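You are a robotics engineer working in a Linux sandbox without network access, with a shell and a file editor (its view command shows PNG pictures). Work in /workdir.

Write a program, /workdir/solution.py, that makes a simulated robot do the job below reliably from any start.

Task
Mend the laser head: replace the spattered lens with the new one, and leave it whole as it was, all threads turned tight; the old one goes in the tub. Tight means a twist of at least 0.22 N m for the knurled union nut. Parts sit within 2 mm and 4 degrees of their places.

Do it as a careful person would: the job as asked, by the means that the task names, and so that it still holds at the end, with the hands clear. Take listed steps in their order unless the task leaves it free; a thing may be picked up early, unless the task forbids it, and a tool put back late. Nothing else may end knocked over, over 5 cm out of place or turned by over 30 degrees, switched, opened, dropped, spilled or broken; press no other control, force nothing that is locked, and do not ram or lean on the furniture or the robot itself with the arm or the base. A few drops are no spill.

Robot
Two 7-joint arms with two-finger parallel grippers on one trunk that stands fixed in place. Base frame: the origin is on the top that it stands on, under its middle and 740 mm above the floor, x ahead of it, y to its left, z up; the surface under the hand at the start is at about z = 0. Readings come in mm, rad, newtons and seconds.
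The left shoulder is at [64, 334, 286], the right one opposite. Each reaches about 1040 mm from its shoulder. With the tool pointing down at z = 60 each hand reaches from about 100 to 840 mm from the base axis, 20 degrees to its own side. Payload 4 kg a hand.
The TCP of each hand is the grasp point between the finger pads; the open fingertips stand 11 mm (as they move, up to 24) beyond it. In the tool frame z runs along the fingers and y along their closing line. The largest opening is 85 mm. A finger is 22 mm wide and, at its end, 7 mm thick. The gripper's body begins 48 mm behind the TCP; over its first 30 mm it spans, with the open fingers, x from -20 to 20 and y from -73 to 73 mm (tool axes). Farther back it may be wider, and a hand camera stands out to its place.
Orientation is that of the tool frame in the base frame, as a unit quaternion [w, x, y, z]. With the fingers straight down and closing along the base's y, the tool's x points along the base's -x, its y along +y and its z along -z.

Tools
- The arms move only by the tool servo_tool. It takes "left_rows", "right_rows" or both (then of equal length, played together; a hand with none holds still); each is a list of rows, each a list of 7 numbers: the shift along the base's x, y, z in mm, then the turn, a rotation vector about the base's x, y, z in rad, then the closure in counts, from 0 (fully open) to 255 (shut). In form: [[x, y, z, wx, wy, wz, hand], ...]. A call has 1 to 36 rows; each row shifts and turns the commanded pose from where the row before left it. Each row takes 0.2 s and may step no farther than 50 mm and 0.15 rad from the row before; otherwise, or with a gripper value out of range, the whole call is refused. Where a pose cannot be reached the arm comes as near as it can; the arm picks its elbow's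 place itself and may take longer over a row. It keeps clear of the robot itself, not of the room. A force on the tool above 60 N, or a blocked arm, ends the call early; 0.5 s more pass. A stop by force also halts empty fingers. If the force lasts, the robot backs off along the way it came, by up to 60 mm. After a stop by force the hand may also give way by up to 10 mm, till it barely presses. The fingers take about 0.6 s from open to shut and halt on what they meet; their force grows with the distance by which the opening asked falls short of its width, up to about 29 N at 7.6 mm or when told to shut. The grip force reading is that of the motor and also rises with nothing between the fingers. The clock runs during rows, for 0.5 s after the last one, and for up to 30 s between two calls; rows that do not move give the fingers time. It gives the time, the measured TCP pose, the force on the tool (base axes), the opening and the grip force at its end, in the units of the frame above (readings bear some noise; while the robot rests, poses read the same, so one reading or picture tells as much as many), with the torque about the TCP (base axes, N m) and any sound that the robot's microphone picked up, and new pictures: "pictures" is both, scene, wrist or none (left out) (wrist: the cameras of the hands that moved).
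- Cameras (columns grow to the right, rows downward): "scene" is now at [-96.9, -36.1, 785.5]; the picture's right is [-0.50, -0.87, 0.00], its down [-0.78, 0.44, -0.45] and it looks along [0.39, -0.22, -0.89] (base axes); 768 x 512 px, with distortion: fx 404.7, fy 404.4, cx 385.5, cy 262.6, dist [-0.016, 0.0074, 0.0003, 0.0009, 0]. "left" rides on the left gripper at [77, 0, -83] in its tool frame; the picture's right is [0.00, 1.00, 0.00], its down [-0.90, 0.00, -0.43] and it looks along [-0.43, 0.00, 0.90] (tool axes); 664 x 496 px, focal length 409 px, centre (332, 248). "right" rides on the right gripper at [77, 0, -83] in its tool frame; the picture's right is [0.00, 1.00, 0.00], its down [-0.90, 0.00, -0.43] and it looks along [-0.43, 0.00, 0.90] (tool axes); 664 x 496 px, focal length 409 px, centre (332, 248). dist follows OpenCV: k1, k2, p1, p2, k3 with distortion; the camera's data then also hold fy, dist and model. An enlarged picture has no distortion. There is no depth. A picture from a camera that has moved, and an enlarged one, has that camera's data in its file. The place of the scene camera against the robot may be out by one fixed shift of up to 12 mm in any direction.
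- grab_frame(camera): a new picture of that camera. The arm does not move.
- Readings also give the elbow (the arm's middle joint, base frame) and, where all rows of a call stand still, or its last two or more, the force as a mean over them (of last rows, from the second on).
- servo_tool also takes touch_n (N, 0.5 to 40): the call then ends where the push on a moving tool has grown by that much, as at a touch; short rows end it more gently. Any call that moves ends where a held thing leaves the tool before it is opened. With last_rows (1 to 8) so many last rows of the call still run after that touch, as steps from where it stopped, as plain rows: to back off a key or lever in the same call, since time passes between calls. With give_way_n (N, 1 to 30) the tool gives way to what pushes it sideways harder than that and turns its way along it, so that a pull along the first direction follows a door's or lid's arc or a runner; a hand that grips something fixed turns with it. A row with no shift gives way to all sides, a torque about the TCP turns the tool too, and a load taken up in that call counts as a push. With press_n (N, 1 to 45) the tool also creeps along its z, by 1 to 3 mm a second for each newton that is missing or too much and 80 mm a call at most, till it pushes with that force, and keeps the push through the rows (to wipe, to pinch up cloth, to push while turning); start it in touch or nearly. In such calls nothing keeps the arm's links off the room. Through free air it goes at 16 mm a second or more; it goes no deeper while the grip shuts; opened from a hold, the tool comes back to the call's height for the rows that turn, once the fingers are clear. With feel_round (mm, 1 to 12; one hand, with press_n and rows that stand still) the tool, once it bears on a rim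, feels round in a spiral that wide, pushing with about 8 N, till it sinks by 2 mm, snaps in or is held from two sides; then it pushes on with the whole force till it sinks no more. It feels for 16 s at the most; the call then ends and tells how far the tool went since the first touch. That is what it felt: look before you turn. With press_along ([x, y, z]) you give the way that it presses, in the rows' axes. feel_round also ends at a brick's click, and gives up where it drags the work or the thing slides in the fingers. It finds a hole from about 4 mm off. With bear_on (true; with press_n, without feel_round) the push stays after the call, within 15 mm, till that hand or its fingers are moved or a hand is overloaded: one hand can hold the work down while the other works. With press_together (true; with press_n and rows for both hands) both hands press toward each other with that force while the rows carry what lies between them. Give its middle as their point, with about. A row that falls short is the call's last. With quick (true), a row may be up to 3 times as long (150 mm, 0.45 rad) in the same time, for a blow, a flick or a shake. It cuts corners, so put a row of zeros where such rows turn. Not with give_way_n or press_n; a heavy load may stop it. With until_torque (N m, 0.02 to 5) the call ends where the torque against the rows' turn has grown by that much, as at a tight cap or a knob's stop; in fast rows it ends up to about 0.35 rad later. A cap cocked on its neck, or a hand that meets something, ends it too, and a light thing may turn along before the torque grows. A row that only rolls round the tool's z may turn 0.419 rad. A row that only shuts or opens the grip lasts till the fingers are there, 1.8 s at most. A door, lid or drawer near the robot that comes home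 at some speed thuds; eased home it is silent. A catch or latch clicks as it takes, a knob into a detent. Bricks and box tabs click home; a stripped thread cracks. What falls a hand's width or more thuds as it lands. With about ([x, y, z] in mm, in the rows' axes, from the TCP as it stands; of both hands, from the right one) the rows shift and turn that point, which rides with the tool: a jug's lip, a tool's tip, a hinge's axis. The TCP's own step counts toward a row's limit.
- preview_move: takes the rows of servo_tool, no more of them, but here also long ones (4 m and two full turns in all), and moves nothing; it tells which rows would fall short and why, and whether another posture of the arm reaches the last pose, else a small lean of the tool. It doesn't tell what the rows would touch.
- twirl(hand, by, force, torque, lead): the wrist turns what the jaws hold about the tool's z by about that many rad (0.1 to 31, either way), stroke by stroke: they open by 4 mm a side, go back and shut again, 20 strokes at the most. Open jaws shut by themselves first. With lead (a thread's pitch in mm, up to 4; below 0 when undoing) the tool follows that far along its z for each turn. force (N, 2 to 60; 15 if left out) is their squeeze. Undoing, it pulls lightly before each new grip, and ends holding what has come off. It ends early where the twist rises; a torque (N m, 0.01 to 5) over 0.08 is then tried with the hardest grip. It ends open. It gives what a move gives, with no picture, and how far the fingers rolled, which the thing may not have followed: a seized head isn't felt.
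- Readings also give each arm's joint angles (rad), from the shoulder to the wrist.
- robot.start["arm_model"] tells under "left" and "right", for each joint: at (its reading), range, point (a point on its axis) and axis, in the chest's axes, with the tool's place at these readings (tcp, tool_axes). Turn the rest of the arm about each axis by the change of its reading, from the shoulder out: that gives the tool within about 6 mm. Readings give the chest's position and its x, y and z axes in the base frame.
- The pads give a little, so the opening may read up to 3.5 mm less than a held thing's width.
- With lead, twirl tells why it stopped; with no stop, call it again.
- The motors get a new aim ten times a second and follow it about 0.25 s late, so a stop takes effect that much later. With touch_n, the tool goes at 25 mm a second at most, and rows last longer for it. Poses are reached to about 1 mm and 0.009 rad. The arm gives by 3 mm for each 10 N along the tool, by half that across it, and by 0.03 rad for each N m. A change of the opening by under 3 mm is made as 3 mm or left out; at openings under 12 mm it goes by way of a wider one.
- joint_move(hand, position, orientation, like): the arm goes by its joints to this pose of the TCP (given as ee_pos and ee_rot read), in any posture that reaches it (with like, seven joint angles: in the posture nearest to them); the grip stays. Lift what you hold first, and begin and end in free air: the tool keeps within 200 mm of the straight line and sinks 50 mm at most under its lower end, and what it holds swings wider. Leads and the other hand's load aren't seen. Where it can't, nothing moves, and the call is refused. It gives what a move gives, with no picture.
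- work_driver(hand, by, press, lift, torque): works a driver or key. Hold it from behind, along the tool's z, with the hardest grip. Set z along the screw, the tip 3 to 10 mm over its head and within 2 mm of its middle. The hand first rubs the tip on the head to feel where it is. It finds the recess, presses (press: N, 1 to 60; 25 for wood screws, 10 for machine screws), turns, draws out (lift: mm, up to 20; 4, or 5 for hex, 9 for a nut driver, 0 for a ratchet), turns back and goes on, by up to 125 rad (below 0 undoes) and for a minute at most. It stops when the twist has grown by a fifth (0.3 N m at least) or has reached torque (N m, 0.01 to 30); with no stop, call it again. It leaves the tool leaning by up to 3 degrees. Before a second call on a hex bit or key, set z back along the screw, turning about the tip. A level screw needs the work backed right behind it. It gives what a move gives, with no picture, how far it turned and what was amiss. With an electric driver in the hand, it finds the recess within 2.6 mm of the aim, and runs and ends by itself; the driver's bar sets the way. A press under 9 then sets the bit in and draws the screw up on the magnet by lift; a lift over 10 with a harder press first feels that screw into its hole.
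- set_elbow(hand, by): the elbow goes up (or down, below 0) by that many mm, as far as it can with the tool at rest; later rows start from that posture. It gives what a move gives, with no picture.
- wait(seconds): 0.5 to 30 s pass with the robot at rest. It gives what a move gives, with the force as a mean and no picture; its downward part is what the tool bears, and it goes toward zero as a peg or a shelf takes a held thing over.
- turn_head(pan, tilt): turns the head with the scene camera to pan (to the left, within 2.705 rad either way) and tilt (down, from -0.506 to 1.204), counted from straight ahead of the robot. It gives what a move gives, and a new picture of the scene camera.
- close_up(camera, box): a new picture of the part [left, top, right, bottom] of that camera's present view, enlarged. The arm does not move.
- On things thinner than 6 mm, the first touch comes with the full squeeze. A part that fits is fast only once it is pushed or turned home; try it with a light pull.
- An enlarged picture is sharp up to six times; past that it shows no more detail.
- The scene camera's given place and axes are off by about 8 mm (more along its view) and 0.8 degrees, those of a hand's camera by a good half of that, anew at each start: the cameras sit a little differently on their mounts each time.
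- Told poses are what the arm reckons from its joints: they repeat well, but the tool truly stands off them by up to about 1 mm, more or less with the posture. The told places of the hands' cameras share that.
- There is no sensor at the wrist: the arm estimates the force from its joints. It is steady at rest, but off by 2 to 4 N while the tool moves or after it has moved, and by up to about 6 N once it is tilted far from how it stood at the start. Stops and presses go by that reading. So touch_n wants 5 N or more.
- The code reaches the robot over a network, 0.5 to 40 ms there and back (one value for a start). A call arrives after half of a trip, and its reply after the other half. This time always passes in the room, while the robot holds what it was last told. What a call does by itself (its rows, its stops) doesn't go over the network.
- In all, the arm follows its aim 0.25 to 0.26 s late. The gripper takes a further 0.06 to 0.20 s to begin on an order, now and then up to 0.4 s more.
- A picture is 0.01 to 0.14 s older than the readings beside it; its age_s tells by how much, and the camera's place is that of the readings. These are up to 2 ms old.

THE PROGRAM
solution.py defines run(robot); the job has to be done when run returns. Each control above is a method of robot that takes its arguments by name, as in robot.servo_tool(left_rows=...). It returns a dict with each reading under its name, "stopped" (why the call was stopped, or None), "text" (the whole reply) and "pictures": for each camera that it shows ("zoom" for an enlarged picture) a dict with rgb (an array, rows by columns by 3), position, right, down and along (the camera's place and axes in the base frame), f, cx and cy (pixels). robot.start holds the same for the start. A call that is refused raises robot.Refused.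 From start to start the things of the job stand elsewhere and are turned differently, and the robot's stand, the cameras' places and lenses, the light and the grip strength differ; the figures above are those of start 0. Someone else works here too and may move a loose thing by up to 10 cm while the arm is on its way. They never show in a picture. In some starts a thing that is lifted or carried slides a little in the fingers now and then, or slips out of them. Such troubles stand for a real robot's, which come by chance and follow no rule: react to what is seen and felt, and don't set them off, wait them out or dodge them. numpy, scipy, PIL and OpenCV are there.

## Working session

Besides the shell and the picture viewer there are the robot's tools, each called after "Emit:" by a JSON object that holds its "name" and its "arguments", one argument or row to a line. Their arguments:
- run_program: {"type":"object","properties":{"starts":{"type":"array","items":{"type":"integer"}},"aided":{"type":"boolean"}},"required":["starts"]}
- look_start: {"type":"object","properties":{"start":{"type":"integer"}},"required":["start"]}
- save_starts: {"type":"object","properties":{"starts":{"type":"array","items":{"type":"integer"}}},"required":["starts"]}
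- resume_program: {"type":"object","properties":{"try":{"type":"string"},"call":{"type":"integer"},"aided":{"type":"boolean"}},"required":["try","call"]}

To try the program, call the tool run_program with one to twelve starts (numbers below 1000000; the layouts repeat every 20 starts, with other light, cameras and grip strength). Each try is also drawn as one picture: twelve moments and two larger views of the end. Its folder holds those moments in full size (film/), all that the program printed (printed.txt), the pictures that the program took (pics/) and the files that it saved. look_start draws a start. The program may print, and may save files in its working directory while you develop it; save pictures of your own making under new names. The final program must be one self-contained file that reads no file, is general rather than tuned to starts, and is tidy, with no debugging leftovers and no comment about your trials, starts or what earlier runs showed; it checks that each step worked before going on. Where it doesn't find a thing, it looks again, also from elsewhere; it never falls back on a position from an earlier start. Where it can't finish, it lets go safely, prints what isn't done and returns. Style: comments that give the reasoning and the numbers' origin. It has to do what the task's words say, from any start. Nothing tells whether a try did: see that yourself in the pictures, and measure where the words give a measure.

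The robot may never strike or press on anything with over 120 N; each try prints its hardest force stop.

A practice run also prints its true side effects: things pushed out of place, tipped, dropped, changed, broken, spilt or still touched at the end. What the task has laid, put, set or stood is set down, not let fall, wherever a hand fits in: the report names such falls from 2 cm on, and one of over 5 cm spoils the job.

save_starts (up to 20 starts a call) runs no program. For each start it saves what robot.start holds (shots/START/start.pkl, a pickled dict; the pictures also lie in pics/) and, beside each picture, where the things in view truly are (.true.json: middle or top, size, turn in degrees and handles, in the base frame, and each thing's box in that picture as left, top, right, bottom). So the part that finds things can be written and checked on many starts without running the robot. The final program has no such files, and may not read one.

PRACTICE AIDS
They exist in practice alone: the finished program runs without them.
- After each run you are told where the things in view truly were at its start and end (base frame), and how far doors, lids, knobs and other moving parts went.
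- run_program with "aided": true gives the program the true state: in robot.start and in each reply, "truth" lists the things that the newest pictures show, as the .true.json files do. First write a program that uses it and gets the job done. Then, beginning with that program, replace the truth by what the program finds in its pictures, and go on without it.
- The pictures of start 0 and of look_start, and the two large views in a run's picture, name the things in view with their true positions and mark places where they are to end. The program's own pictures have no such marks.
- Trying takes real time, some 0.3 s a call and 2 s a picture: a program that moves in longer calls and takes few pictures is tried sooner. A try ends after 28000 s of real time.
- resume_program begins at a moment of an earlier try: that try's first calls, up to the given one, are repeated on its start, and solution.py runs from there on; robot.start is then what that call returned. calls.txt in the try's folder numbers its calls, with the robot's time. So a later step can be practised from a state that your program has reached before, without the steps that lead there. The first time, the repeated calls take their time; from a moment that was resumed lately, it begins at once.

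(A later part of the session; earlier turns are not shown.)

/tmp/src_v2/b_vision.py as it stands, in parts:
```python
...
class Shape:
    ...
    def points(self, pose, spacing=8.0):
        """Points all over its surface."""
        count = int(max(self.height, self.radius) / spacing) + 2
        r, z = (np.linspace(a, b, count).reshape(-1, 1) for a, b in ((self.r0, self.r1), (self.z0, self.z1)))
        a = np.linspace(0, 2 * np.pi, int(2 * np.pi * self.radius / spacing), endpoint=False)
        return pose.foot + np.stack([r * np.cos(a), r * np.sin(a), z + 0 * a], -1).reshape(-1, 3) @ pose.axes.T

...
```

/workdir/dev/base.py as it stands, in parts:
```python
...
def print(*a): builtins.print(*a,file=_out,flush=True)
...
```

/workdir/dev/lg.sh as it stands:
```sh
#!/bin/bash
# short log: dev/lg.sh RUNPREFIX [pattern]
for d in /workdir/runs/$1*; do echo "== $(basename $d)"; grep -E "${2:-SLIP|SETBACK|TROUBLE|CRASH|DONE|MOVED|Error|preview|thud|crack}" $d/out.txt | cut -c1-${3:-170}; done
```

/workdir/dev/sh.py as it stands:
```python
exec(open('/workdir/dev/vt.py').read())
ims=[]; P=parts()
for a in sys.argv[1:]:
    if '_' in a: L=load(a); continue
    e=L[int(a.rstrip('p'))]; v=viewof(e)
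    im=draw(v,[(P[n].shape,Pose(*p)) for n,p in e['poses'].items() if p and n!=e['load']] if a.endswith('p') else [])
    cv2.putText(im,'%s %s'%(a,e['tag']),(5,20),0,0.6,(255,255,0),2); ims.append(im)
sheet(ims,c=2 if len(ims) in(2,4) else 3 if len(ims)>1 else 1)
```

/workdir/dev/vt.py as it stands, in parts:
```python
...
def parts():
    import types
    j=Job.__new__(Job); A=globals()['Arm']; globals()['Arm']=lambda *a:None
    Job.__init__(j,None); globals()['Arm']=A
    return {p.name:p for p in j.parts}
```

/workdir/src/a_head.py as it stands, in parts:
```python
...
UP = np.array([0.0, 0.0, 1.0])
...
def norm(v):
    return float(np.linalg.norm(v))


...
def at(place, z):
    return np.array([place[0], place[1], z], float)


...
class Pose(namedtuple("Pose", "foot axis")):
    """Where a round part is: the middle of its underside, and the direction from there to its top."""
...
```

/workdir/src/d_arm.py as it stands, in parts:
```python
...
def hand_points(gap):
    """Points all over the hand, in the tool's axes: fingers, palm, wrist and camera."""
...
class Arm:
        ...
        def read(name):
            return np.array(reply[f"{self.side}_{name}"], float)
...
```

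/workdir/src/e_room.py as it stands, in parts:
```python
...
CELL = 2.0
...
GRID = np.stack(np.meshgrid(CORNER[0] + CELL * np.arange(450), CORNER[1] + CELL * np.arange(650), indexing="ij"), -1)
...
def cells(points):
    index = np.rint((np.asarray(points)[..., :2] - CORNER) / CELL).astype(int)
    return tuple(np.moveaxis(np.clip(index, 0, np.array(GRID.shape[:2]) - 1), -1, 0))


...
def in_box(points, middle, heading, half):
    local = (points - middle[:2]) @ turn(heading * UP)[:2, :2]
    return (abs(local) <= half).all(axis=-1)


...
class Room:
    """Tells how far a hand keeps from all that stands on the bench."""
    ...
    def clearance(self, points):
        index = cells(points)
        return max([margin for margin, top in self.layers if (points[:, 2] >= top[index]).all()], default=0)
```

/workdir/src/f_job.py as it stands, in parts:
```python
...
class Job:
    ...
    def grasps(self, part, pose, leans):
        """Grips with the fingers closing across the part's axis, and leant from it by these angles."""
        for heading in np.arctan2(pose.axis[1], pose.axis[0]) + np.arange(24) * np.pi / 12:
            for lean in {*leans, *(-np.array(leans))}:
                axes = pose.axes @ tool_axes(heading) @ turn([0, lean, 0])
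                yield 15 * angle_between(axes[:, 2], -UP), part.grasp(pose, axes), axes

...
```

```bash
cd /workdir; for s in 4 6 7 8 9; do echo == $s; grep -vE "judge|pic " runs/018_start$s/out.txt | head -14 | cut -c1-200; done; dev/lg.sh 018 "loosened|twists|stroke" 260 | grep -v "^== 018_start[46789]"
```

```text
== 4
  46.5 #30 calib left [-0.19 -1.38 -5.65] [-0.77 -3.87 -1.5 ] [274.26  49.99   0.  ] 0.31 0.66
  46.5 #30 leaflet 158 168 -16.0
  46.5 #30 FIRST new lens c [153.92 241.27   9.77] tilt 11.23 sure 0.88 ERR [-3.1 -0.7 -1.2] true tilt 12
  89.5 #57 calib right [-1.76  2.44 -2.98] [-2.13  2.13  0.3 ] [275.14  49.81   0.  ] 0.4 0.7
  89.5 #57 STEP load None ['spattered lens', 'nozzle', 'union nut'] []
  99.0 #60 SETBACK the hand does not get round the union nut
  99.0 #60 STEP load None ['spattered lens', 'nozzle', 'union nut'] []
 100.1 #61 SETBACK the hand does not get round the union nut
 100.1 #61 STEP load None ['spattered lens', 'nozzle', 'union nut'] []
 101.2 #62 SETBACK the hand does not get round the union nut
 101.2 #62 STEP load None ['spattered lens', 'nozzle', 'union nut'] []
 102.3 #63 SETBACK the hand does not get round the union nut
 102.3 #63 STEP load None ['spattered lens', 'nozzle', 'union nut'] []
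 103.4 #64 SETBACK the hand does not get round the union nut
== 6
  47.4 #30 calib left [ 0.79 -1.99  6.88] [-5.88  2.87  1.86] [225.13  49.8    0.  ] 0.25 0.74
  47.4 #30 leaflet 163 94 -15.0
  47.4 #30 FIRST new lens c [132.7  145.88   6.65] tilt 1.13 sure 0.84 ERR [ 0.7  0.9 -1.3] true tilt 0
  93.8 #57 calib right [-1.02  3.59  5.  ] [10.19 -1.43 -2.02] [223.86  49.85   0.  ] 0.43 0.81
  93.8 #57 STEP load None ['spattered lens', 'nozzle', 'union nut'] []
 103.5 #60 SETBACK the hand does not get round the union nut
 103.5 #60 STEP load None ['spattered lens', 'nozzle', 'union nut'] []
 104.7 #61 SETBACK the hand does not get round the union nut
 104.7 #61 STEP load None ['spattered lens', 'nozzle', 'union nut'] []
 105.7 #62 SETBACK the hand does not get round the union nut
 105.7 #62 STEP load None ['spattered lens', 'nozzle', 'union nut'] []
 106.8 #63 SETBACK the hand does not get round the union nut
 106.8 #63 STEP load None ['spattered lens', 'nozzle', 'union nut'] []
 107.9 #64 SETBACK the hand does not get round the union nut
== 7
  44.3 #30 calib left [ -1.11   4.3  -11.19] [-9.22 -4.41 -3.67] [224.73 100.52   0.  ] 0.17 0.7
  44.3 #30 leaflet 174 96 -5.0
  44.3 #30 FIRST new lens c [86.66 58.76  6.46] tilt 1.0 sure 0.82 ERR [-1.3 -0.2 -1.5] true tilt 0
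  91.0 #57 calib right [ 0.58 -2.39  2.57] [-13.98   9.6    5.7 ] [225.27 100.29   0.  ] 0.31 0.74
  91.0 #57 STEP load None ['spattered lens', 'nozzle', 'union nut'] []
 101.1 #60 SETBACK the hand does not get round the union nut
 101.1 #60 STEP load None ['spattered lens', 'nozzle', 'union nut'] []
 102.2 #61 SETBACK the hand does not get round the union nut
 102.2 #61 STEP load None ['spattered lens', 'nozzle', 'union nut'] []
 103.3 #62 SETBACK the hand does not get round the union nut
 103.3 #62 STEP load None ['spattered lens', 'nozzle', 'union nut'] []
 104.4 #63 SETBACK the hand does not get round the union nut
 104.4 #63 STEP load None ['spattered lens', 'nozzle', 'union nut'] []
 105.5 #64 SETBACK the hand does not get round the union nut
== 8
  47.1 #30 calib left [-2.04 -2.7  -3.22] [-1.23 -1.67  0.35] [175.19   0.09   0.  ] 0.29 0.7
  47.1 #30 leaflet 169 168 11.0
  47.1 #30 FIRST new lens c [ 84.29 176.35   6.86] tilt 1.01 sure 0.82 ERR [ 0.3  0.4 -1.1] true tilt 0
  92.3 #57 calib right [-2.87  4.88  4.23] [-0.9  -2.82 -2.93] [174.99  -0.24   0.  ] 0.37 0.75
  92.3 #57 STEP load None ['spattered lens', 'nozzle', 'union nut'] []
 102.2 #60 SETBACK the hand does not get round the union nut
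 102.2 #60 STEP load None ['spattered lens', 'nozzle', 'union nut'] []
 103.2 #61 SETBACK the hand does not get round the union nut
 103.2 #61 STEP load None ['spattered lens', 'nozzle', 'union nut'] []
 104.4 #62 SETBACK the hand does not get round the union nut
 104.4 #62 STEP load None ['spattered lens', 'nozzle', 'union nut'] []
 105.5 #63 SETBACK the hand does not get round the union nut
 105.5 #63 STEP load None ['spattered lens', 'nozzle', 'union nut'] []
 106.5 #64 SETBACK the hand does not get round the union nut
== 9
  46.9 #30 calib left [ 1.62 -1.24 -2.96] [-2.64  9.92  5.25] [275.35  49.83   0.  ] 0.38 0.76
  46.9 #30 leaflet 171 110 -1.0
  46.9 #30 FIRST new lens c [286.   -34.81   5.52] tilt 1.52 sure 0.75 ERR [ 1.  -0.8 -2.5] true tilt 0
  92.7 #57 calib right [ 0.28  0.78 -9.98] [2.31 5.05 2.6 ] [275.04  49.95   0.  ] 0.3 0.74
  92.7 #57 STEP load None ['spattered lens', 'nozzle', 'union nut'] []
 102.2 #60 SETBACK the hand does not get round the union nut
 102.2 #60 STEP load None ['spattered lens', 'nozzle', 'union nut'] []
 103.3 #61 SETBACK the hand does not get round the union nut
 103.3 #61 STEP load None ['spattered lens', 'nozzle', 'union nut'] []
 104.4 #62 SETBACK the hand does not get round the union nut
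 104.4 #62 STEP load None ['spattered lens', 'nozzle', 'union nut'] []
 105.5 #63 SETBACK the hand does not get round the union nut
 105.5 #63 STEP load None ['spattered lens', 'nozzle', 'union nut'] []
 106.6 #64 SETBACK the hand does not get round the union nut
== 018_start0
 115.6 #66 loosened 0.29
 582.9 #373 stroke False -2.4 [ 0.1  -0.01 -0.12] [-1.2 -4.4  0.8]
 602.6 #379 stroke False -2.4 [ 0.05  0.03 -0.13] [-3.1 -1.   0.9]
 621.1 #385 stroke False -2.4 [ 0.08 -0.04 -0.17] [-2.9 -1.7  2.8]
 643.7 #391 stroke False -2.4 [ 0.27  0.01 -0.15] [-1.8 -3.4  3.5]
 663.2 #397 stroke False -2.4 [ 0.29 -0.18  0.02] [-3.9 -2.6  0.6]
 677.6 #403 stroke True 1.28 [ 0.12 -0.08 -0.37] [0.8 0.5 1.2]
 691.7 #416 twists -0.29 [0.46 0.51 0.53] 54.1 [-1.9 -1.   2.1]
== 018_start1
 117.6 #66 loosened -0.18
 431.0 #263 stroke False -2.4 [0.04 0.03 0.15] [3.8 1.  0. ]
 450.8 #269 stroke False -2.4 [0.01 0.12 0.23] [ 3.6  2.  -1.1]
 469.6 #275 stroke False -2.4 [-0.03 -0.01  0.16] [2.1 2.4 0.3]
 487.9 #281 stroke False -2.4 [0.21 0.04 0.08] [1.  1.5 3. ]
 507.2 #287 stroke False -2.4 [ 0.1  -0.04  0.2 ] [-0.4  1.9 -0.1]
 520.5 #293 stroke True 1.35 [ 0.12 -0.02 -0.21] [ 0.  -0.7  0.6]
 537.3 #309 twists 0.02 [0.44 0.47 0.39 0.4  0.6  0.79] 53.3 [2.1 2.7 1.7]
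== 018_start2
 113.4 #66 loosened -0.07
 542.9 #356 stroke False -2.4 [-0.12  0.02  0.05] [ 1.9  0.4 -0.6]
 564.1 #362 stroke False -2.4 [-0.23 -0.3  -0.12] [ 0.   0.5 -2.7]
 587.7 #368 stroke False -2.4 [-0.26 -0.27  0.15] [ 0.   0.7 -2.1]
 608.8 #374 stroke False -2.4 [ 0.03 -0.08  0.05] [-1.7  1.2  4. ]
 631.6 #380 stroke False -2.4 [ 0.02 -0.01  0.14] [0.4 0.8 2.8]
 646.1 #386 stroke True 1.05 [-0.16 -0.16 -0.01] [-1.9  0.1  0.6]
 658.5 #399 twists 0.09 [0.54 0.89 0.7 ] 53.5 [-1.7  1.7 -0.7]
== 018_start3
 114.3 #66 loosened 0.09
 594.1 #383 stroke False -2.4 [-0.02  0.29 -0.09] [ 4.3  1.7 -2.1]
 613.9 #389 stroke False -2.4 [-0.09  0.29 -0.11] [ 1.8  0.  -2.4]
 636.6 #395 stroke False -2.4 [ 0.07  0.24 -0.15] [ 1.7 -0.4 -2.4]
 658.6 #401 stroke False -2.4 [-0.08  0.21  0.02] [0.6 0.4 3.5]
 677.1 #407 stroke False -2.4 [-0.01  0.28 -0.12] [ 1.4  0.4 -0.4]
 691.0 #413 stroke True 1.32 [ 0.1   0.26 -0.43] [1.8 0.7 0.2]
 706.4 #428 twists 0.01 [0.41 0.38 0.47 0.41 0.48] 53.3 [ 1.1  0.2 -0.7]
== 018_start5
 116.6 #66 loosened 0.28
 423.8 #255 stroke False -2.4 [-0.04 -0.16 -0.06] [ 1.1 -3.2 -1.1]
 437.5 #261 stroke True 1.57 [-0.05  0.    0.01] [-1.1 -0.1 -0.4]
 481.8 #314 twists 0.13 [-0.06 -0.2  -0.17 -0.22 -0.08  0.04 -0.06  0.01 -0.01 -0.15 -0.09 -0.12 -0.05 -0.04 -0.19 -0.16  0.   -0.13 -0.02 -0.17 -0.02 -0.1  -0.19 -0.17 -0.17 -0.18 -0.   -0.08 -0.14 -0.07 -0.12 -0.04 -0.04 -0.1  -0.14 -0.18 -0.28 -0.09 -0.02 -
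 512.2 #327 stroke False -2.4 [-0.17  0.08  0.02] [ 1.3 -0.8  1.4]
 530.8 #333 stroke False -2.4 [-0.05 -0.05 -0.14] [ 1.9 -3.  -1.8]
 551.9 #339 stroke False -2.4 [-0.36  0.01  0.03] [-0.4 -0.8  0.5]
 570.6 #345 stroke True -1.75 [-0.07  0.16 -0.24] [ 0.  -0.9  0.2]
 585.1 #358 twists -0.01 [0.41 0.45 0.56] 53.0 [-1.7 -3.4 -0.4]
```

```bash
cd /workdir && cat > /tmp/t1.py <<'EOF'
exec(open('/workdir/dev/vt.py').read())
P=parts(); nut=P['union nut']; noz=P['nozzle']
for head in ([274.26,49.99,0],[275.2,50.9,0],[225.13,49.8,0]):
    head=np.array(head,float)
    noz.pose=Pose(at(head,108),UP); nut.pose=Pose(at(head,96),UP)
    top=np.zeros(GRID.shape[:2],np.float32)
    top=np.maximum(top,102*(np.linalg.norm(GRID-head[:2],axis=-1)<23)); top=np.maximum(top,90*in_box(GRID,head,0,(32,32))).astype(np.float32)
    pts=noz.shape.points(noz.pose,CELL); np.maximum.at(top,cells(pts),pts[:,2])
    room=Room(top); hp=hand_points(66)
    for lean in (0.4,0.5,0.6,0.7):
      out=[]
      for cost,place,axes in Job.grasps(None,nut,nut.pose,[lean]):
        w=place+hp@axes.T; out.append(room.clearance(w))
        if out[-1]==0: bad=hp[w[:,2]<room.layers[0][1][cells(w)]]
      print(lean,out, bad[:6].tolist())
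EOF
python3 /tmp/t1.py
```

```text
0.4 [0, 0, 0, 0, 0, 0, 0, 0, 0, 0, 0, 0, 0, 0, 0, 0, 0, 0, 0, 0, 0, 0, 0, 0, 0, 0, 0, 0, 0, 0, 0, 0, 0, 0, 0, 0, 0, 0, 0, 0, 0, 0, 0, 0, 0, 0, 0, 0] [[-22.0, -6.0, -53.0], [-22.0, -6.0, -47.0], [-22.0, 0.0, -58.0], [-22.0, 0.0, -53.0], [-22.0, 0.0, -47.0], [-22.0, 6.0, -53.0]]
0.5 [0, 0, 0, 0, 0, 2, 2, 2, 2, 2, 0, 0, 0, 0, 0, 0, 2, 2, 2, 2, 2, 0, 0, 0, 0, 0, 0, 0, 2, 0, 2, 2, 2, 2, 0, 0, 0, 0, 0, 0, 2, 2, 2, 2, 0, 2, 0, 0] [[-22.0, 0.0, -47.0]]
0.6 [4, 6, 6, 4, 6, 6, 6, 6, 4, 4, 4, 4, 6, 6, 4, 4, 4, 4, 6, 6, 6, 6, 4, 6, 6, 4, 4, 6, 6, 6, 6, 6, 4, 4, 4, 4, 6, 6, 4, 4, 4, 4, 6, 6, 6, 6, 6, 4] [[-22.0, 0.0, -47.0]]
0.7 [6, 6, 6, 6, 6, 6, 10, 6, 10, 10, 10, 10, 6, 6, 10, 10, 10, 10, 6, 10, 6, 6, 6, 6, 6, 6, 6, 6, 6, 6, 6, 10, 10, 10, 10, 10, 6, 6, 10, 10, 10, 10, 10, 6, 6, 6, 6, 6] [[-22.0, 0.0, -47.0]]
0.4 [0, 0, 0, 0, 0, 0, 0, 0, 0, 0, 0, 0, 0, 0, 0, 0, 0, 0, 0, 0, 0, 0, 0, 0, 0, 0, 0, 0, 0, 0, 0, 0, 0, 0, 0, 0, 0, 0, 0, 0, 0, 0, 0, 0, 0, 0, 0, 0] [[-22.0, -6.0, -53.0], [-22.0, -6.0, -47.0], [-22.0, 0.0, -53.0], [-22.0, 0.0, -47.0], [-22.0, 6.0, -53.0], [-22.0, 6.0, -47.0]]
0.5 [2, 0, 2, 2, 0, 0, 0, 0, 0, 0, 0, 2, 0, 0, 0, 2, 0, 0, 0, 0, 0, 0, 2, 2, 0, 2, 2, 2, 0, 0, 0, 0, 0, 0, 2, 0, 0, 0, 2, 0, 0, 0, 0, 0, 0, 0, 2, 2] [[-22.0, 0.0, -47.0]]
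0.6 [6, 6, 6, 6, 6, 6, 6, 6, 6, 6, 6, 6, 6, 6, 6, 6, 6, 6, 6, 4, 6, 6, 6, 6, 6, 6, 6, 6, 6, 6, 6, 6, 6, 6, 6, 6, 6, 6, 6, 6, 6, 6, 4, 6, 6, 6, 6, 6] [[-22.0, 0.0, -47.0]]
0.7 [6, 6, 6, 6, 6, 6, 6, 6, 6, 10, 10, 10, 6, 10, 10, 10, 10, 6, 6, 6, 6, 6, 6, 6, 6, 6, 6, 6, 6, 6, 6, 6, 10, 6, 10, 10, 10, 6, 10, 10, 6, 10, 6, 6, 6, 6, 6, 6] [[-22.0, 0.0, -47.0]]
0.4 [0, 0, 0, 0, 0, 0, 0, 0, 0, 0, 0, 0, 0, 0, 0, 0, 0, 0, 0, 0, 0, 0, 0, 0, 0, 0, 0, 0, 0, 0, 0, 0, 0, 0, 0, 0, 0, 0, 0, 0, 0, 0, 0, 0, 0, 0, 0, 0] [[-22.0, -6.0, -53.0], [-22.0, -6.0, -47.0], [-22.0, 0.0, -53.0], [-22.0, 0.0, -47.0], [-22.0, 6.0, -53.0], [-22.0, 6.0, -47.0]]
0.5 [0, 0, 2, 0, 0, 2, 0, 2, 0, 0, 0, 0, 0, 0, 0, 0, 0, 0, 0, 2, 0, 2, 0, 2, 0, 0, 0, 2, 2, 0, 2, 0, 0, 0, 0, 0, 0, 0, 0, 0, 0, 0, 2, 0, 2, 0, 2, 0] [[-22.0, -6.0, -47.0], [-22.0, 0.0, -47.0]]
0.6 [6, 6, 6, 6, 6, 6, 4, 6, 4, 4, 4, 4, 6, 4, 4, 4, 4, 6, 6, 6, 6, 6, 6, 6, 6, 6, 6, 6, 6, 6, 6, 4, 4, 4, 4, 4, 4, 6, 4, 4, 6, 4, 6, 6, 6, 6, 6, 6] [[-22.0, -6.0, -47.0], [-22.0, 0.0, -47.0]]
0.7 [6, 6, 6, 6, 6, 6, 6, 6, 10, 10, 10, 10, 10, 10, 10, 10, 10, 10, 6, 6, 6, 6, 6, 6, 6, 6, 6, 6, 6, 6, 6, 6, 10, 10, 10, 10, 10, 10, 10, 10, 10, 10, 6, 6, 6, 6, 6, 6] [[-22.0, -6.0, -47.0], [-22.0, 0.0, -47.0]]
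```

```bash
cd /workdir && for s in 0 2; do echo == $s; grep -vE "judge|pic |close|stroke|best|in hand" runs/018_start$s/out.txt | cut -c1-190 | sed -n 5,200p; done
```

```text
== 0
  89.6 #57 STEP load None ['spattered lens', 'nozzle', 'union nut'] []
 115.6 #66 loosened 0.29
 128.7 #73    stopped: stopped in row 9 (left hand): the force on the tool changed by as much as was asked; the commanded pose now lies on the row's line, as far a
 128.7 #73 tip [ 275.6 -100.1  143.9] [-1.4  1.2  2.4]
 245.2 #115 pull 2.7 [-0.3  1.   0.8] 53.6
 265.9 #123 pull 2.9 [ 0.9 -0.9  1.4] 53.1
 269.3 #127 GRIP union nut c [ 274.77 -100.19  144.3 ] tilt 1.06 sure 0.89 ERR [-0.2 -0.2 -0.7] true tilt 0
 271.9 #128 STEP load union nut ['spattered lens', 'nozzle'] []
 271.9 #129 GRIP union nut c [275.3  -99.62 229.18] tilt 0.57 sure 0.74 ERR [ 0.3  0.4 -0.8] true tilt 0
 275.4 #131    stopped: stopped in row 12 (left hand): the held thing left the tool; the commanded pose is now the measured one
 275.4 #131     heard: thud
 275.4 #131 SLIP the union nut slipped out of the fingers [176.46 -95.39 219.38]
 275.4 #131 STEP load None ['spattered lens', 'nozzle'] ['union nut', 'nozzle']
 280.2 #136 SEE union nut c [189.55 -96.35  18.91] tilt 2.87 sure 0.44 ERR [ 1.5 -0.4  0.9] true tilt 0
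 286.3 #141 SEE union nut c [188.59 -96.64  17.43] tilt 1.94 sure 0.66 ERR [ 0.6 -0.6 -0.6] true tilt 0
 291.9 #146 SEE union nut c [188.6  -96.29  16.91] tilt 0.2 sure 0.53 ERR [ 0.6 -0.3 -1.1] true tilt 0
 297.7 #151 SEE union nut c [188.54 -96.49  16.24] tilt 0.67 sure 0.41 ERR [ 0.5 -0.5 -1.8] true tilt 0
 308.2 #157 SEE union nut c [188.69 -96.35  16.97] tilt 0.08 sure 0.52 ERR [ 0.7 -0.3 -1. ] true tilt 0
 308.2 #157 STEP load None ['spattered lens', 'nozzle'] ['nozzle']
 313.4 #162 SEE nozzle c [ 275.44 -100.15  150.2 ] tilt 0.04 sure 0.82 ERR [ 0.4 -0.2  0.2] true tilt 0
 317.1 #167 SEE nozzle c [ 275.31 -100.3   149.77] tilt 0.08 sure 0.84 ERR [ 0.3 -0.3 -0.2] true tilt 0
 317.1 #167 STEP load None ['spattered lens', 'nozzle'] []
 321.2 #171 SEE nozzle c [ 275.42 -100.06  149.72] tilt 0.03 sure 0.88 ERR [ 0.4 -0.1 -0.3] true tilt 0
 328.2 #175 STEP load nozzle ['spattered lens'] []
 328.2 #176 GRIP nozzle c [275.72 -99.81 170.49] tilt 0.25 sure 0.89 ERR [-0.3  0.2  0.5] true tilt 0
 336.6 #182 GRIP nozzle c [ 410.05 -183.97   53.67] tilt 0.2 sure 0.88 ERR [0.1 0.  0.7] true tilt 0
 340.1 #184    stopped: stopped in row 10 (left hand): the force on the tool changed by as much as was asked; the commanded pose now lies on the row's line, as far 
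 340.1 #184 set down nozzle [ 410. -184.    0.] [ 0. -0.  1.] 0.57
 342.7 #187 SEE nozzle c [ 410.   -183.89   40.69] tilt 0.39 sure 0.86 ERR [ 0.   0.1 -1.3] true tilt 0
 342.7 #187 STEP load None ['spattered lens'] []
 346.3 #191 SEE spattered lens c [275.23 -99.96 106.74] tilt 0.11 sure 0.9 ERR [ 0.2  0.  -0.3] true tilt 0
 352.4 #195 STEP load spattered lens [] []
 354.8 #198 tub (array([ 276., -285.]), np.float64(1.5707963267948966))
 354.8 #199 GRIP spattered lens c [ 275.54 -280.05  149.31] tilt 1.02 sure 0.95 ERR [ 0.5 -0.1 -0.7] true tilt 0
 360.8 #205 GRIP spattered lens c [ 275.93 -284.23   23.4 ] tilt 0.18 sure 0.85 ERR [-0.1 -0.2  0.4] true tilt 1
 364.6 #207    stopped: stopped in row 10 (left hand): the force on the tool changed by as much as was asked; the commanded pose now lies on the row's line, as far 
 364.6 #207 set down spattered lens [ 276. -285.    4.] [0. 0. 1.] 0.3
 366.6 #210 SEE spattered lens c [ 275.73 -284.88   11.19] tilt 0.27 sure 0.71 ERR [-0.3  0.1 -0.8] true tilt 0
 366.6 #210 STEP load None [] []
 371.9 #216 SEE new lens c [458.19 -84.19   7.25] tilt 0.22 sure 0.9 ERR [ 0.2 -0.2 -0.8] true tilt 0
 378.1 #220 STEP load new lens [] []
 378.1 #221 GRIP new lens c [458.66 -84.39  28.8 ] tilt 0.51 sure 0.91 ERR [-0.3 -0.4 -0.2] true tilt 0
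 382.3 #225 GRIP new lens c [274.79 -99.92 131.63] tilt 0.53 sure 0.92 ERR [-0.2  0.1  0.6] true tilt 0
 383.9 #227 GRIP new lens c [ 275.24 -100.4   116.59] tilt 0.3 sure 0.94 ERR [ 0.2 -0.4  0.6] true tilt 1
 387.3 #229    stopped: stopped in row 9 (left hand): the force on the tool changed by as much as was asked; the commanded pose now lies on the row's line, as far a
 387.3 #229 on head new lens 0.39 [-1.4  1.1  1.5]
 389.3 #232 SEE new lens c [275.03 -99.98 106.7 ] tilt 0.11 sure 0.9 ERR [ 0.   0.  -0.3] true tilt 0
 389.3 #233 head [274.96 -99.68   0.  ] 0.9
 389.3 #233 STEP load None ['new lens'] []
 395.4 #239 SEE nozzle c [ 409.98 -183.97   40.76] tilt 0.33 sure 0.85 ERR [-0.   0.  -1.2] true tilt 0
 402.3 #243 STEP load nozzle ['new lens'] []
 402.3 #244 GRIP nozzle c [ 410.19 -184.83   62.48] tilt 0.08 sure 0.86 ERR [0.2 0.2 0.5] true tilt 0
 406.4 #248 GRIP nozzle c [273.61 -99.58 174.48] tilt 0.39 sure 0.87 ERR [-0.4  0.4  0.5] true tilt 0
 407.8 #250 GRIP nozzle c [274.82 -99.38 159.54] tilt 0.46 sure 0.87 ERR [-0.2  0.6  0.5] true tilt 0
 411.1 #252    stopped: stopped in row 9 (left hand): the force on the tool changed by as much as was asked; the commanded pose now lies on the row's line, as far a
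 411.1 #252 on head nozzle 0.54 [0.1 0.9 0.1]
 413.7 #255 SEE nozzle c [275.43 -99.44 149.74] tilt 0.07 sure 0.83 ERR [ 0.4  0.6 -0.3] true tilt 0
 413.7 #256 head [275.34 -99.44   0.  ] 0.85
 413.7 #256 STEP load None ['new lens', 'nozzle'] []
 420.6 #262 SEE union nut c [188.69 -96.47  17.13] tilt 0.37 sure 0.45 ERR [ 0.7 -0.5 -0.9] true tilt 0
 420.6 #262 SETBACK the union nut is not where it should be
 424.1 #264 STEP load None ['new lens', 'nozzle'] ['union nut']
 429.8 #269 SEE union nut c [189.24 -96.78  18.32] tilt 0.6 sure 0.5 ERR [ 1.2 -0.8  0.3] true tilt 0
 435.6 #274 SEE union nut c [188.81 -96.72  17.51] tilt 2.1 sure 0.67 ERR [ 0.8 -0.7 -0.5] true tilt 0
 441.3 #279 SEE union nut c [188.76 -96.35  17.04] tilt 0.16 sure 0.57 ERR [ 0.8 -0.4 -1. ] true tilt 0
 446.8 #284 SEE union nut c [189.12 -96.41  16.55] tilt 0.81 sure 0.46 ERR [ 1.1 -0.4 -1.4] true tilt 0
 457.4 #290 SEE union nut c [188.44 -96.16  17.19] tilt 0.16 sure 0.51 ERR [ 0.4 -0.2 -0.8] true tilt 0
 457.4 #290 STEP load None ['new lens', 'nozzle'] []
 468.3 #296 SEE union nut c [188.4  -96.56  16.73] tilt 0.31 sure 0.5 ERR [ 0.4 -0.6 -1.3] true tilt 0
 475.6 #300 STEP load union nut ['new lens', 'nozzle'] []
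 475.6 #301 GRIP union nut c [188.87 -96.44  37.45] tilt 0.54 sure 0.73 ERR [-0.1 -0.4 -0.5] true tilt 0
 478.1 #303    stopped: stopped in row 9 (left hand): the held thing left the tool; the commanded pose is now the measured one
 478.1 #303     heard: thud
 478.1 #303 SLIP the union nut slipped out of the fingers [193.04 -96.56 220.75]
 478.1 #303 STEP load None ['new lens', 'nozzle'] ['union nut', 'nozzle']
 483.6 #308 SEE union nut c [181.6  -82.89  18.3 ] tilt 0.47 sure 0.57 ERR [ 0.6 -0.9  0.3] true tilt 0
 489.5 #313 SEE union nut c [181.18 -82.06  17.1 ] tilt 2.05 sure 0.64 ERR [ 0.2 -0.1 -0.9] true tilt 0
 495.2 #318 SEE union nut c [181.09 -82.03  17.16] tilt 0.11 sure 0.66 ERR [ 0.1 -0.  -0.8] true tilt 0
 501.1 #323 SEE union nut c [181.24 -81.95  16.16] tilt 0.97 sure 0.46 ERR [ 0.2  0.  -1.8] true tilt 0
 511.6 #329 SEE union nut c [181.06 -82.36  17.2 ] tilt 0.14 sure 0.56 ERR [ 0.1 -0.4 -0.8] true tilt 0
 511.6 #329 STEP load None ['new lens', 'nozzle'] ['nozzle']
 517.0 #334 SEE nozzle c [275.63 -99.81 150.44] tilt 0.05 sure 0.85 ERR [0.6 0.2 0.4] true tilt 0
 520.6 #339 SEE nozzle c [275.42 -99.83 149.92] tilt 0.13 sure 0.87 ERR [ 0.4  0.2 -0.1] true tilt 0
 520.6 #339 STEP load None ['new lens', 'nozzle'] []
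 528.2 #345 SEE union nut c [181.37 -82.04  16.51] tilt 0.81 sure 0.53 ERR [ 0.4 -0.  -1.5] true tilt 0
 535.2 #349 STEP load union nut ['new lens', 'nozzle'] []
 535.2 #350 GRIP union nut c [181.75 -82.26  36.7 ] tilt 0.48 sure 0.76 ERR [ 0.8 -0.3 -0.3] true tilt 0
 543.8 #354 GRIP union nut c [275.52 -98.75 219.52] tilt 0.12 sure 0.8 ERR [ 0.5 -0.7 -0.5] true tilt 0
 545.8 #356 GRIP union nut c [276.13 -97.74 191.11] tilt 0.25 sure 0.83 ERR [0.1 0.3 0.1] true tilt 0
 555.8 #359    stopped: stopped in row 4 (left hand): the force on the tool changed by as much as was asked; the commanded pose now lies on the row's line, as far a
 555.8 #359 on head union nut 0.21 [ 0.  -2.9  0.4]
 558.0 #362 SEE union nut c [275.26 -99.73 119.47] tilt 1.72 sure 0.85 ERR [ 0.3  0.3 -0.5] true tilt 0
 558.0 #362 STEP load None ['new lens', 'nozzle', 'union nut'] []
 566.5 #367    stopped: stopped in row 8 (left hand): the force on the tool changed by as much as was asked; the commanded pose now lies on the row's line, as far a
 566.5 #367 tip [275.7 -99.5 143.9] [-0.2  1.1  0.1]
 677.6 #403    stopped: stopped in row 9 (left hand): the torque grew by the amount asked; the commanded pose is now the measured one
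 679.6 #406 SEE union nut c [275.48 -99.92 114.17] tilt 1.85 sure 0.9 ERR [0.5 0.1 0.2] true tilt 0
 691.7 #416 twists -0.29 [0.46 0.51 0.53] 54.1 [-1.9 -1.   2.1]
 694.4 #419 SEE union nut c [274.91 -99.78 112.82] tilt 0.43 sure 0.9 ERR [-0.1  0.2 -1.2] true tilt 0
 694.4 #419 STEP load None ['new lens', 'nozzle', 'union nut'] []
 699.4 #423 tub (array([ 277., -285.]), np.float64(1.5707963267948966))
 699.4 #424 SEE spattered lens c [ 275.33 -285.04    9.93] tilt 0.7 sure 0.71 ERR [-0.7 -0.  -2.1] true tilt 0
 705.4 #426 DONE []
== 2
  90.3 #57 STEP load None ['spattered lens', 'nozzle', 'union nut'] []
 113.4 #66 loosened -0.07
 129.3 #73    stopped: stopped in row 8 (left hand): the force on the tool changed by as much as was asked; the commanded pose now lies on the row's line, as far a
 129.3 #73 tip [276.3  49.5 143.9] [-0.9  1.8  2. ]
 245.8 #115 pull 3.4 [-1.5  2.  -2. ] 54.0
 249.1 #119 GRIP union nut c [274.38  50.52 144.49] tilt 1.47 sure 0.77 ERR [-0.6  0.5  0.5] true tilt 0
 251.7 #120 STEP load union nut ['spattered lens', 'nozzle'] []
 251.7 #121 GRIP union nut c [273.43  50.13 232.73] tilt 1.4 sure 0.66 ERR [-1.6  0.1  3.7] true tilt 0
 261.7 #127 GRIP union nut c [413.33  79.82  25.75] tilt 2.93 sure 0.71 ERR [ 0.3 -0.2 -0.2] true tilt 1
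 265.1 #129    stopped: stopped in row 9 (left hand): the force on the tool changed by as much as was asked; the commanded pose now lies on the row's line, as far a
 265.1 #129 set down union nut [414.  80.   0.] [-0. -0.  1.] 0.81
 267.3 #132 SEE union nut c [414.04  78.9   18.16] tilt 2.42 sure 0.78 ERR [ 1.  -0.1  0.2] true tilt 0
 267.3 #132 STEP load None ['spattered lens', 'nozzle'] []
 271.5 #136 SEE nozzle c [275.21  51.02 148.4 ] tilt 0.33 sure 0.73 ERR [ 0.2  1.  -1.6] true tilt 0
 278.5 #140 STEP load nozzle ['spattered lens'] []
 278.5 #141 GRIP nozzle c [276.02  50.83 170.56] tilt 0.42 sure 0.89 ERR [ 0.  -0.2  0.6] true tilt 0
 285.6 #147 GRIP nozzle c [141.57 -50.07  54.2 ] tilt 0.12 sure 0.82 ERR [-0.4 -0.1  0.2] true tilt 0
 288.9 #149    stopped: stopped in row 9 (left hand): the force on the tool changed by as much as was asked; the commanded pose now lies on the row's line, as far a
 288.9 #149 set down nozzle [142. -50.   0.] [-0. -0.  1.] 0.8
 291.5 #152 SEE nozzle c [140.95 -49.62  40.25] tilt 0.5 sure 0.74 ERR [-0.1  0.4 -1.8] true tilt 0
 291.5 #152 STEP load None ['spattered lens'] []
 295.5 #156 SEE spattered lens c [275.46  49.71 107.28] tilt 0.4 sure 0.87 ERR [ 0.5 -0.3  0.3] true tilt 0
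 301.4 #160 STEP load spattered lens [] []
 304.1 #163 tub (array([ 276., -135.]), np.float64(1.5707963267948966))
 304.1 #164 GRIP spattered lens c [ 275.63 -130.98  148.75] tilt 0.66 sure 0.93 ERR [0.6 0.  0.7] true tilt 0
 310.1 #170 GRIP spattered lens c [ 276.83 -134.64   23.31] tilt 0.61 sure 0.83 ERR [-0.2  0.4  0.3] true tilt 1
 313.4 #172    stopped: stopped in row 9 (left hand): the force on the tool changed by as much as was asked; the commanded pose now lies on the row's line, as far a
 313.4 #172 set down spattered lens [ 276. -135.    4.] [0. 0. 1.] 0.91
 315.4 #175 SEE spattered lens c [ 276.17 -135.14   11.15] tilt 0.74 sure 0.69 ERR [ 0.2 -0.1 -0.8] true tilt 0
 315.4 #175 STEP load None [] []
 323.9 #181 SEE new lens c [196.08  91.18   7.56] tilt 0.4 sure 0.85 ERR [ 0.1 -0.8 -0.4] true tilt 0
 329.6 #185 STEP load new lens [] []
 329.6 #186 GRIP new lens c [195.45  91.59  27.92] tilt 0.74 sure 0.9 ERR [-0.6 -0.4 -0.1] true tilt 1
 335.7 #190 GRIP new lens c [275.76  49.51 131.24] tilt 0.62 sure 0.91 ERR [ 0.8 -0.5  0.2] true tilt 1
 337.1 #192 GRIP new lens c [275.78  49.27 116.39] tilt 0.58 sure 0.93 ERR [ 0.8 -0.7  0.4] true tilt 1
 340.4 #194    stopped: stopped in row 8 (left hand): the force on the tool changed by as much as was asked; the commanded pose now lies on the row's line, as far a
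 340.4 #194 on head new lens 0.39 [ 1.4  0.7 -0.5]
 342.4 #197 SEE new lens c [274.91  50.04 107.12] tilt 0.07 sure 0.88 ERR [-0.1  0.   0.1] true tilt 0
 342.4 #198 head [274.57  50.58   0.  ] 0.9
 342.4 #198 STEP load None ['new lens'] []
 348.1 #204 SEE nozzle c [140.74 -49.45  40.32] tilt 0.47 sure 0.76 ERR [-0.3  0.5 -1.7] true tilt 0
 354.8 #208 STEP load nozzle ['new lens'] []
 354.8 #209 GRIP nozzle c [141.2  -49.98  63.24] tilt 0.07 sure 0.83 ERR [0.2 0.  0.2] true tilt 0
 358.9 #213 GRIP nozzle c [274.93  50.72 175.06] tilt 0.12 sure 0.86 ERR [-0.1 -0.3  0.1] true tilt 0
 360.2 #215 GRIP nozzle c [274.56  50.87 159.84] tilt 0.23 sure 0.86 ERR [ 0.6 -0.1 -0.2] true tilt 0
 363.4 #217    stopped: stopped in row 8 (left hand): the force on the tool changed by as much as was asked; the commanded pose now lies on the row's line, as far a
 363.4 #217 on head nozzle 0.34 [-1.3  0.  -1.9]
 365.8 #220 SEE nozzle c [274.25  51.05 148.52] tilt 0.45 sure 0.69 ERR [-0.7  0.  -1.5] true tilt 0
 365.8 #221 head [274.74  50.23   0.  ] 0.79
 365.8 #221 STEP load None ['new lens', 'nozzle'] []
 372.7 #227 SEE union nut c [414.14  79.03  18.38] tilt 2.62 sure 0.77 ERR [1.1 0.  0.4] true tilt 0
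 379.1 #231 STEP load union nut ['new lens', 'nozzle'] []
 379.1 #232 GRIP union nut c [413.95  79.13  37.82] tilt 0.53 sure 0.84 ERR [-0.   0.1 -0.2] true tilt 0
 380.7 #234    stopped: stopped in row 4 (left hand): the held thing left the tool; the commanded pose is now the measured one
 380.7 #234 SLIP the union nut slipped out of the fingers [414.23  79.26 112.52]
 382.9 #236 STEP load None ['new lens', 'nozzle'] ['union nut', 'nozzle']
 386.5 #241 SEE union nut c [401.14  60.55  18.69] tilt 0.32 sure 0.58 ERR [ 1.1 -0.4  0.7] true tilt 0
 393.0 #246 SEE union nut c [400.63  60.78  18.31] tilt 1.59 sure 0.75 ERR [ 0.6 -0.2  0.3] true tilt 0
 397.5 #251 SEE union nut c [400.13  60.36  17.98] tilt 0.58 sure 0.69 ERR [ 0.1 -0.6 -0. ] true tilt 0
 402.9 #256 SEE union nut c [400.17  60.44  17.53] tilt 0.25 sure 0.6 ERR [ 0.2 -0.6 -0.5] true tilt 0
 412.6 #261 SEE union nut c [400.48  60.95  17.58] tilt 0.46 sure 0.6 ERR [ 0.5 -0.  -0.4] true tilt 0
 412.6 #261 STEP load None ['new lens', 'nozzle'] ['nozzle']
 418.1 #266 SEE nozzle c [274.48  50.31 150.07] tilt 0.23 sure 0.74 ERR [-0.5 -0.7  0.1] true tilt 0
 422.1 #271 SEE nozzle c [274.17  50.55 149.7 ] tilt 0.12 sure 0.73 ERR [-0.8 -0.5 -0.3] true tilt 0
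 426.6 #276 SEE nozzle c [274.87  51.1  149.1 ] tilt 0.24 sure 0.72 ERR [-0.1  0.1 -0.9] true tilt 0
 431.0 #281 SEE nozzle c [277.12  50.4  145.  ] tilt 0.5 sure 0.47 ERR [ 2.1 -0.6 -5. ] true tilt 0
 440.8 #286 SEE nozzle c [274.81  50.8  150.58] tilt 0.13 sure 0.68 ERR [-0.2 -0.2  0.6] true tilt 0
 440.8 #286 STEP load None ['new lens', 'nozzle'] []
 449.5 #292 SEE union nut c [400.37  60.85  17.42] tilt 0.03 sure 0.71 ERR [ 0.4 -0.2 -0.6] true tilt 0
 453.2 #294 MOVED knurled union nut [400.  61.  18.] [463. 119.  18.] 0 hand [402.1  61.4  94.8]
 457.3 #297 STEP load None ['new lens', 'nozzle'] ['union nut']
 461.1 #302 SEE union nut c [464.49 119.33  20.2 ] tilt 6.06 sure 0.6 ERR [1.5 0.3 2.2] true tilt 0
 466.4 #307 SEE union nut c [463.6  118.91  17.51] tilt 0.14 sure 0.72 ERR [ 0.6 -0.1 -0.5] true tilt 0
 470.9 #312 SEE union nut c [463.73 118.49  17.86] tilt 1.07 sure 0.72 ERR [ 0.7 -0.5 -0.1] true tilt 0
 475.2 #317 SEE union nut c [463.23 118.59  17.29] tilt 0.1 sure 0.66 ERR [ 0.2 -0.4 -0.7] true tilt 0
 484.9 #322 SEE union nut c [463.3  118.86  17.39] tilt 0.37 sure 0.68 ERR [ 0.3 -0.1 -0.6] true tilt 0
 484.9 #322 STEP load None ['new lens', 'nozzle'] []
 495.2 #328 SEE union nut c [463.7  118.75  17.45] tilt 0.53 sure 0.75 ERR [ 0.7 -0.2 -0.5] true tilt 0
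 501.8 #332 STEP load union nut ['new lens', 'nozzle'] []
 501.8 #333 GRIP union nut c [463.56 118.4   37.17] tilt 0.48 sure 0.82 ERR [ 0.6 -0.6  0.2] true tilt 0
 508.3 #337 GRIP union nut c [275.37  49.65 220.14] tilt 0.18 sure 0.86 ERR [ 0.4 -0.3  0.1] true tilt 0
 510.2 #339 GRIP union nut c [275.41  49.74 191.85] tilt 0.22 sure 0.86 ERR [ 0.4 -0.3 -0.1] true tilt 0
 520.0 #342    stopped: stopped in row 3 (left hand): the force on the tool changed by as much as was asked; the commanded pose now lies on the row's line, as far a
 520.0 #342 on head union nut 0.65 [-0.6  0.4 -0.2]
 522.2 #345 SEE union nut c [275.27  50.22 119.83] tilt 0.78 sure 0.85 ERR [ 0.3  0.2 -0.2] true tilt 0
 522.2 #345 STEP load None ['new lens', 'nozzle', 'union nut'] []
 530.4 #350    stopped: stopped in row 8 (left hand): the force on the tool changed by as much as was asked; the commanded pose now lies on the row's line, as far a
 530.4 #350 tip [275.1  50.1 143.7] [0.7 0.3 0.9]
 646.1 #386    stopped: stopped in row 12 (left hand): the torque grew by the amount asked; the commanded pose is now the measured one
 648.1 #389 SEE union nut c [275.39  49.8  113.5 ] tilt 0.21 sure 0.9 ERR [ 0.4 -0.2 -0.5] true tilt 0
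 658.5 #399 twists 0.09 [0.54 0.89 0.7 ] 53.5 [-1.7  1.7 -0.7]
 660.7 #402 SEE union nut c [276.09  49.63 113.98] tilt 0.78 sure 0.57 ERR [ 1.1 -0.4 -0. ] true tilt 0
 660.7 #402 STEP load None ['new lens', 'nozzle', 'union nut'] []
 666.4 #406 tub (array([ 276., -135.]), np.float64(1.5707963267948966))
 666.4 #407 SEE spattered lens c [ 275.11 -135.62    9.88] tilt 1.17 sure 0.69 ERR [-0.9 -0.6 -2.1] true tilt 0
 672.2 #409 DONE []
```

```bash
cd /workdir && grep -B8 -A0 "SEE union nut.*sure 0.4[0-9]" runs/018_start0/out.txt | grep -E "pic|judge|SEE" | cut -c1-170 | head -50
```

```text
 280.2 #135 judge union nut [-162.8    38.68   35.  ] -> [-164.3    34.45   34.98] tilt 179.1 0.0 0.0
 280.2 #135 judge union nut [-169.96   34.43   26.7 ] -> [-161.81   22.2    35.43] tilt 94.89 0.13 0.13
 280.2 #135 judge union nut [-164.83   46.8    26.7 ] -> [-166.18   37.77   26.6 ] tilt 89.6 0.12 0.12
 280.2 #136 pic 20 examine
 280.2 #136 judge union nut [189.61 -95.75   1.96] -> [190.35 -95.99   1.44] tilt 2.87 0.44 0.44
 280.2 #136 judge union nut [195.24 -95.29   0.  ] -> [189.89 -96.13   1.05] tilt 2.03 0.44 0.44
 280.2 #136 judge union nut [191.84 -79.18  26.7 ] -> [189.22 -78.28  24.82] tilt 83.3 0.12 0.12
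 280.2 #136 judge union nut [187.62 -80.93  26.7 ] -> [184.22 -82.41  26.22] tilt 85.24 0.07 0.07
 280.2 #136 SEE union nut c [189.55 -96.35  18.91] tilt 2.87 sure 0.44 ERR [ 1.5 -0.4  0.9] true tilt 0
 291.9 #146 SEE union nut c [188.6  -96.29  16.91] tilt 0.2 sure 0.53 ERR [ 0.6 -0.3 -1.1] true tilt 0
 297.7 #150 pic 25 look_round
 297.7 #151 pic 26 examine
 297.7 #151 judge union nut [188.   -96.65  -0.06] -> [188.36 -96.4   -1.26] tilt 0.67 0.41 0.41
 297.7 #151 judge union nut [193.09 -96.97   0.  ] -> [188.37 -96.37  -1.32] tilt 0.75 0.41 0.41
 297.7 #151 judge union nut [ 202.1  -108.04   26.7 ] -> [ 201.23 -109.78   20.87] tilt 86.14 0.16 0.16
 297.7 #151 judge union nut [207.23 -95.66  26.7 ] -> [206.98 -96.62  27.52] tilt 90.04 0.11 0.11
 297.7 #151 SEE union nut c [188.54 -96.49  16.24] tilt 0.67 sure 0.41 ERR [ 0.5 -0.5 -1.8] true tilt 0
 419.0 #260 pic 58 look_about
 420.6 #262 pic 59 examine
 420.6 #262 judge union nut [188.   -96.65  -0.06] -> [188.6  -96.4   -0.37] tilt 0.37 0.45 0.45
 420.6 #262 judge union nut [203.25 -95.33   0.  ] -> [199.84 -97.16   3.38] tilt 11.19 0.08 0.08
 420.6 #262 judge union nut [216.21 -96.9   26.7 ] -> [216.85 -96.61  27.95] tilt 91.4 0.19 0.19
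 420.6 #262 judge union nut [215.61 -92.37  26.7 ] -> [216.93 -89.78  27.67] tilt 86.21 0.26 0.26
 420.6 #262 SEE union nut c [188.69 -96.47  17.13] tilt 0.37 sure 0.45 ERR [ 0.7 -0.5 -0.9] true tilt 0
 446.8 #283 pic 66 look_round
 446.8 #284 pic 67 examine
 446.8 #284 judge union nut [188.17 -96.65   0.02] -> [189.04 -96.16  -0.96] tilt 0.85 0.45 0.45
 446.8 #284 judge union nut [192.99 -97.42   0.  ] -> [189.03 -96.18  -0.95] tilt 0.81 0.46 0.46
 446.8 #284 judge union nut [192.99 -97.42  35.  ] -> [198.87 -95.82  35.28] tilt 179.5 0.01 0.01
 446.8 #284 judge union nut [ 201.99 -108.49   26.7 ] -> [ 201.56 -109.42   22.49] tilt 86.9 0.16 0.16
 446.8 #284 judge union nut [207.12 -96.12  26.7 ] -> [207.53 -96.5   27.99] tilt 92.28 0.13 0.13
 446.8 #284 SEE union nut c [189.12 -96.41  16.55] tilt 0.81 sure 0.46 ERR [ 1.1 -0.4 -1.4] true tilt 0
 495.2 #318 SEE union nut c [181.09 -82.03  17.16] tilt 0.11 sure 0.66 ERR [ 0.1 -0.  -0.8] true tilt 0
 501.1 #322 pic 79 look_round
 501.1 #323 pic 80 examine
 501.1 #323 judge union nut [181.07 -82.06  -0.34] -> [180.97 -81.82  -1.34] tilt 0.97 0.46 0.46
 501.1 #323 judge union nut [190.04 -84.58   0.  ] -> [180.99 -81.81  -1.42] tilt 1.03 0.46 0.46
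 501.1 #323 judge union nut [203.33 -87.73  26.7 ] -> [208.9  -89.2   27.23] tilt 86.75 0.23 0.23
 501.1 #323 judge union nut [203.92 -83.21  26.7 ] -> [209.78 -83.21  25.13] tilt 81.03 0.26 0.26
 501.1 #323 SEE union nut c [181.24 -81.95  16.16] tilt 0.97 sure 0.46 ERR [ 0.2  0.  -1.8] true tilt 0
```

```bash
cd /workdir && python3 dev/sh.py 018_start0 20 26 59 20p 26p 59p
```

```text
(no output)
```

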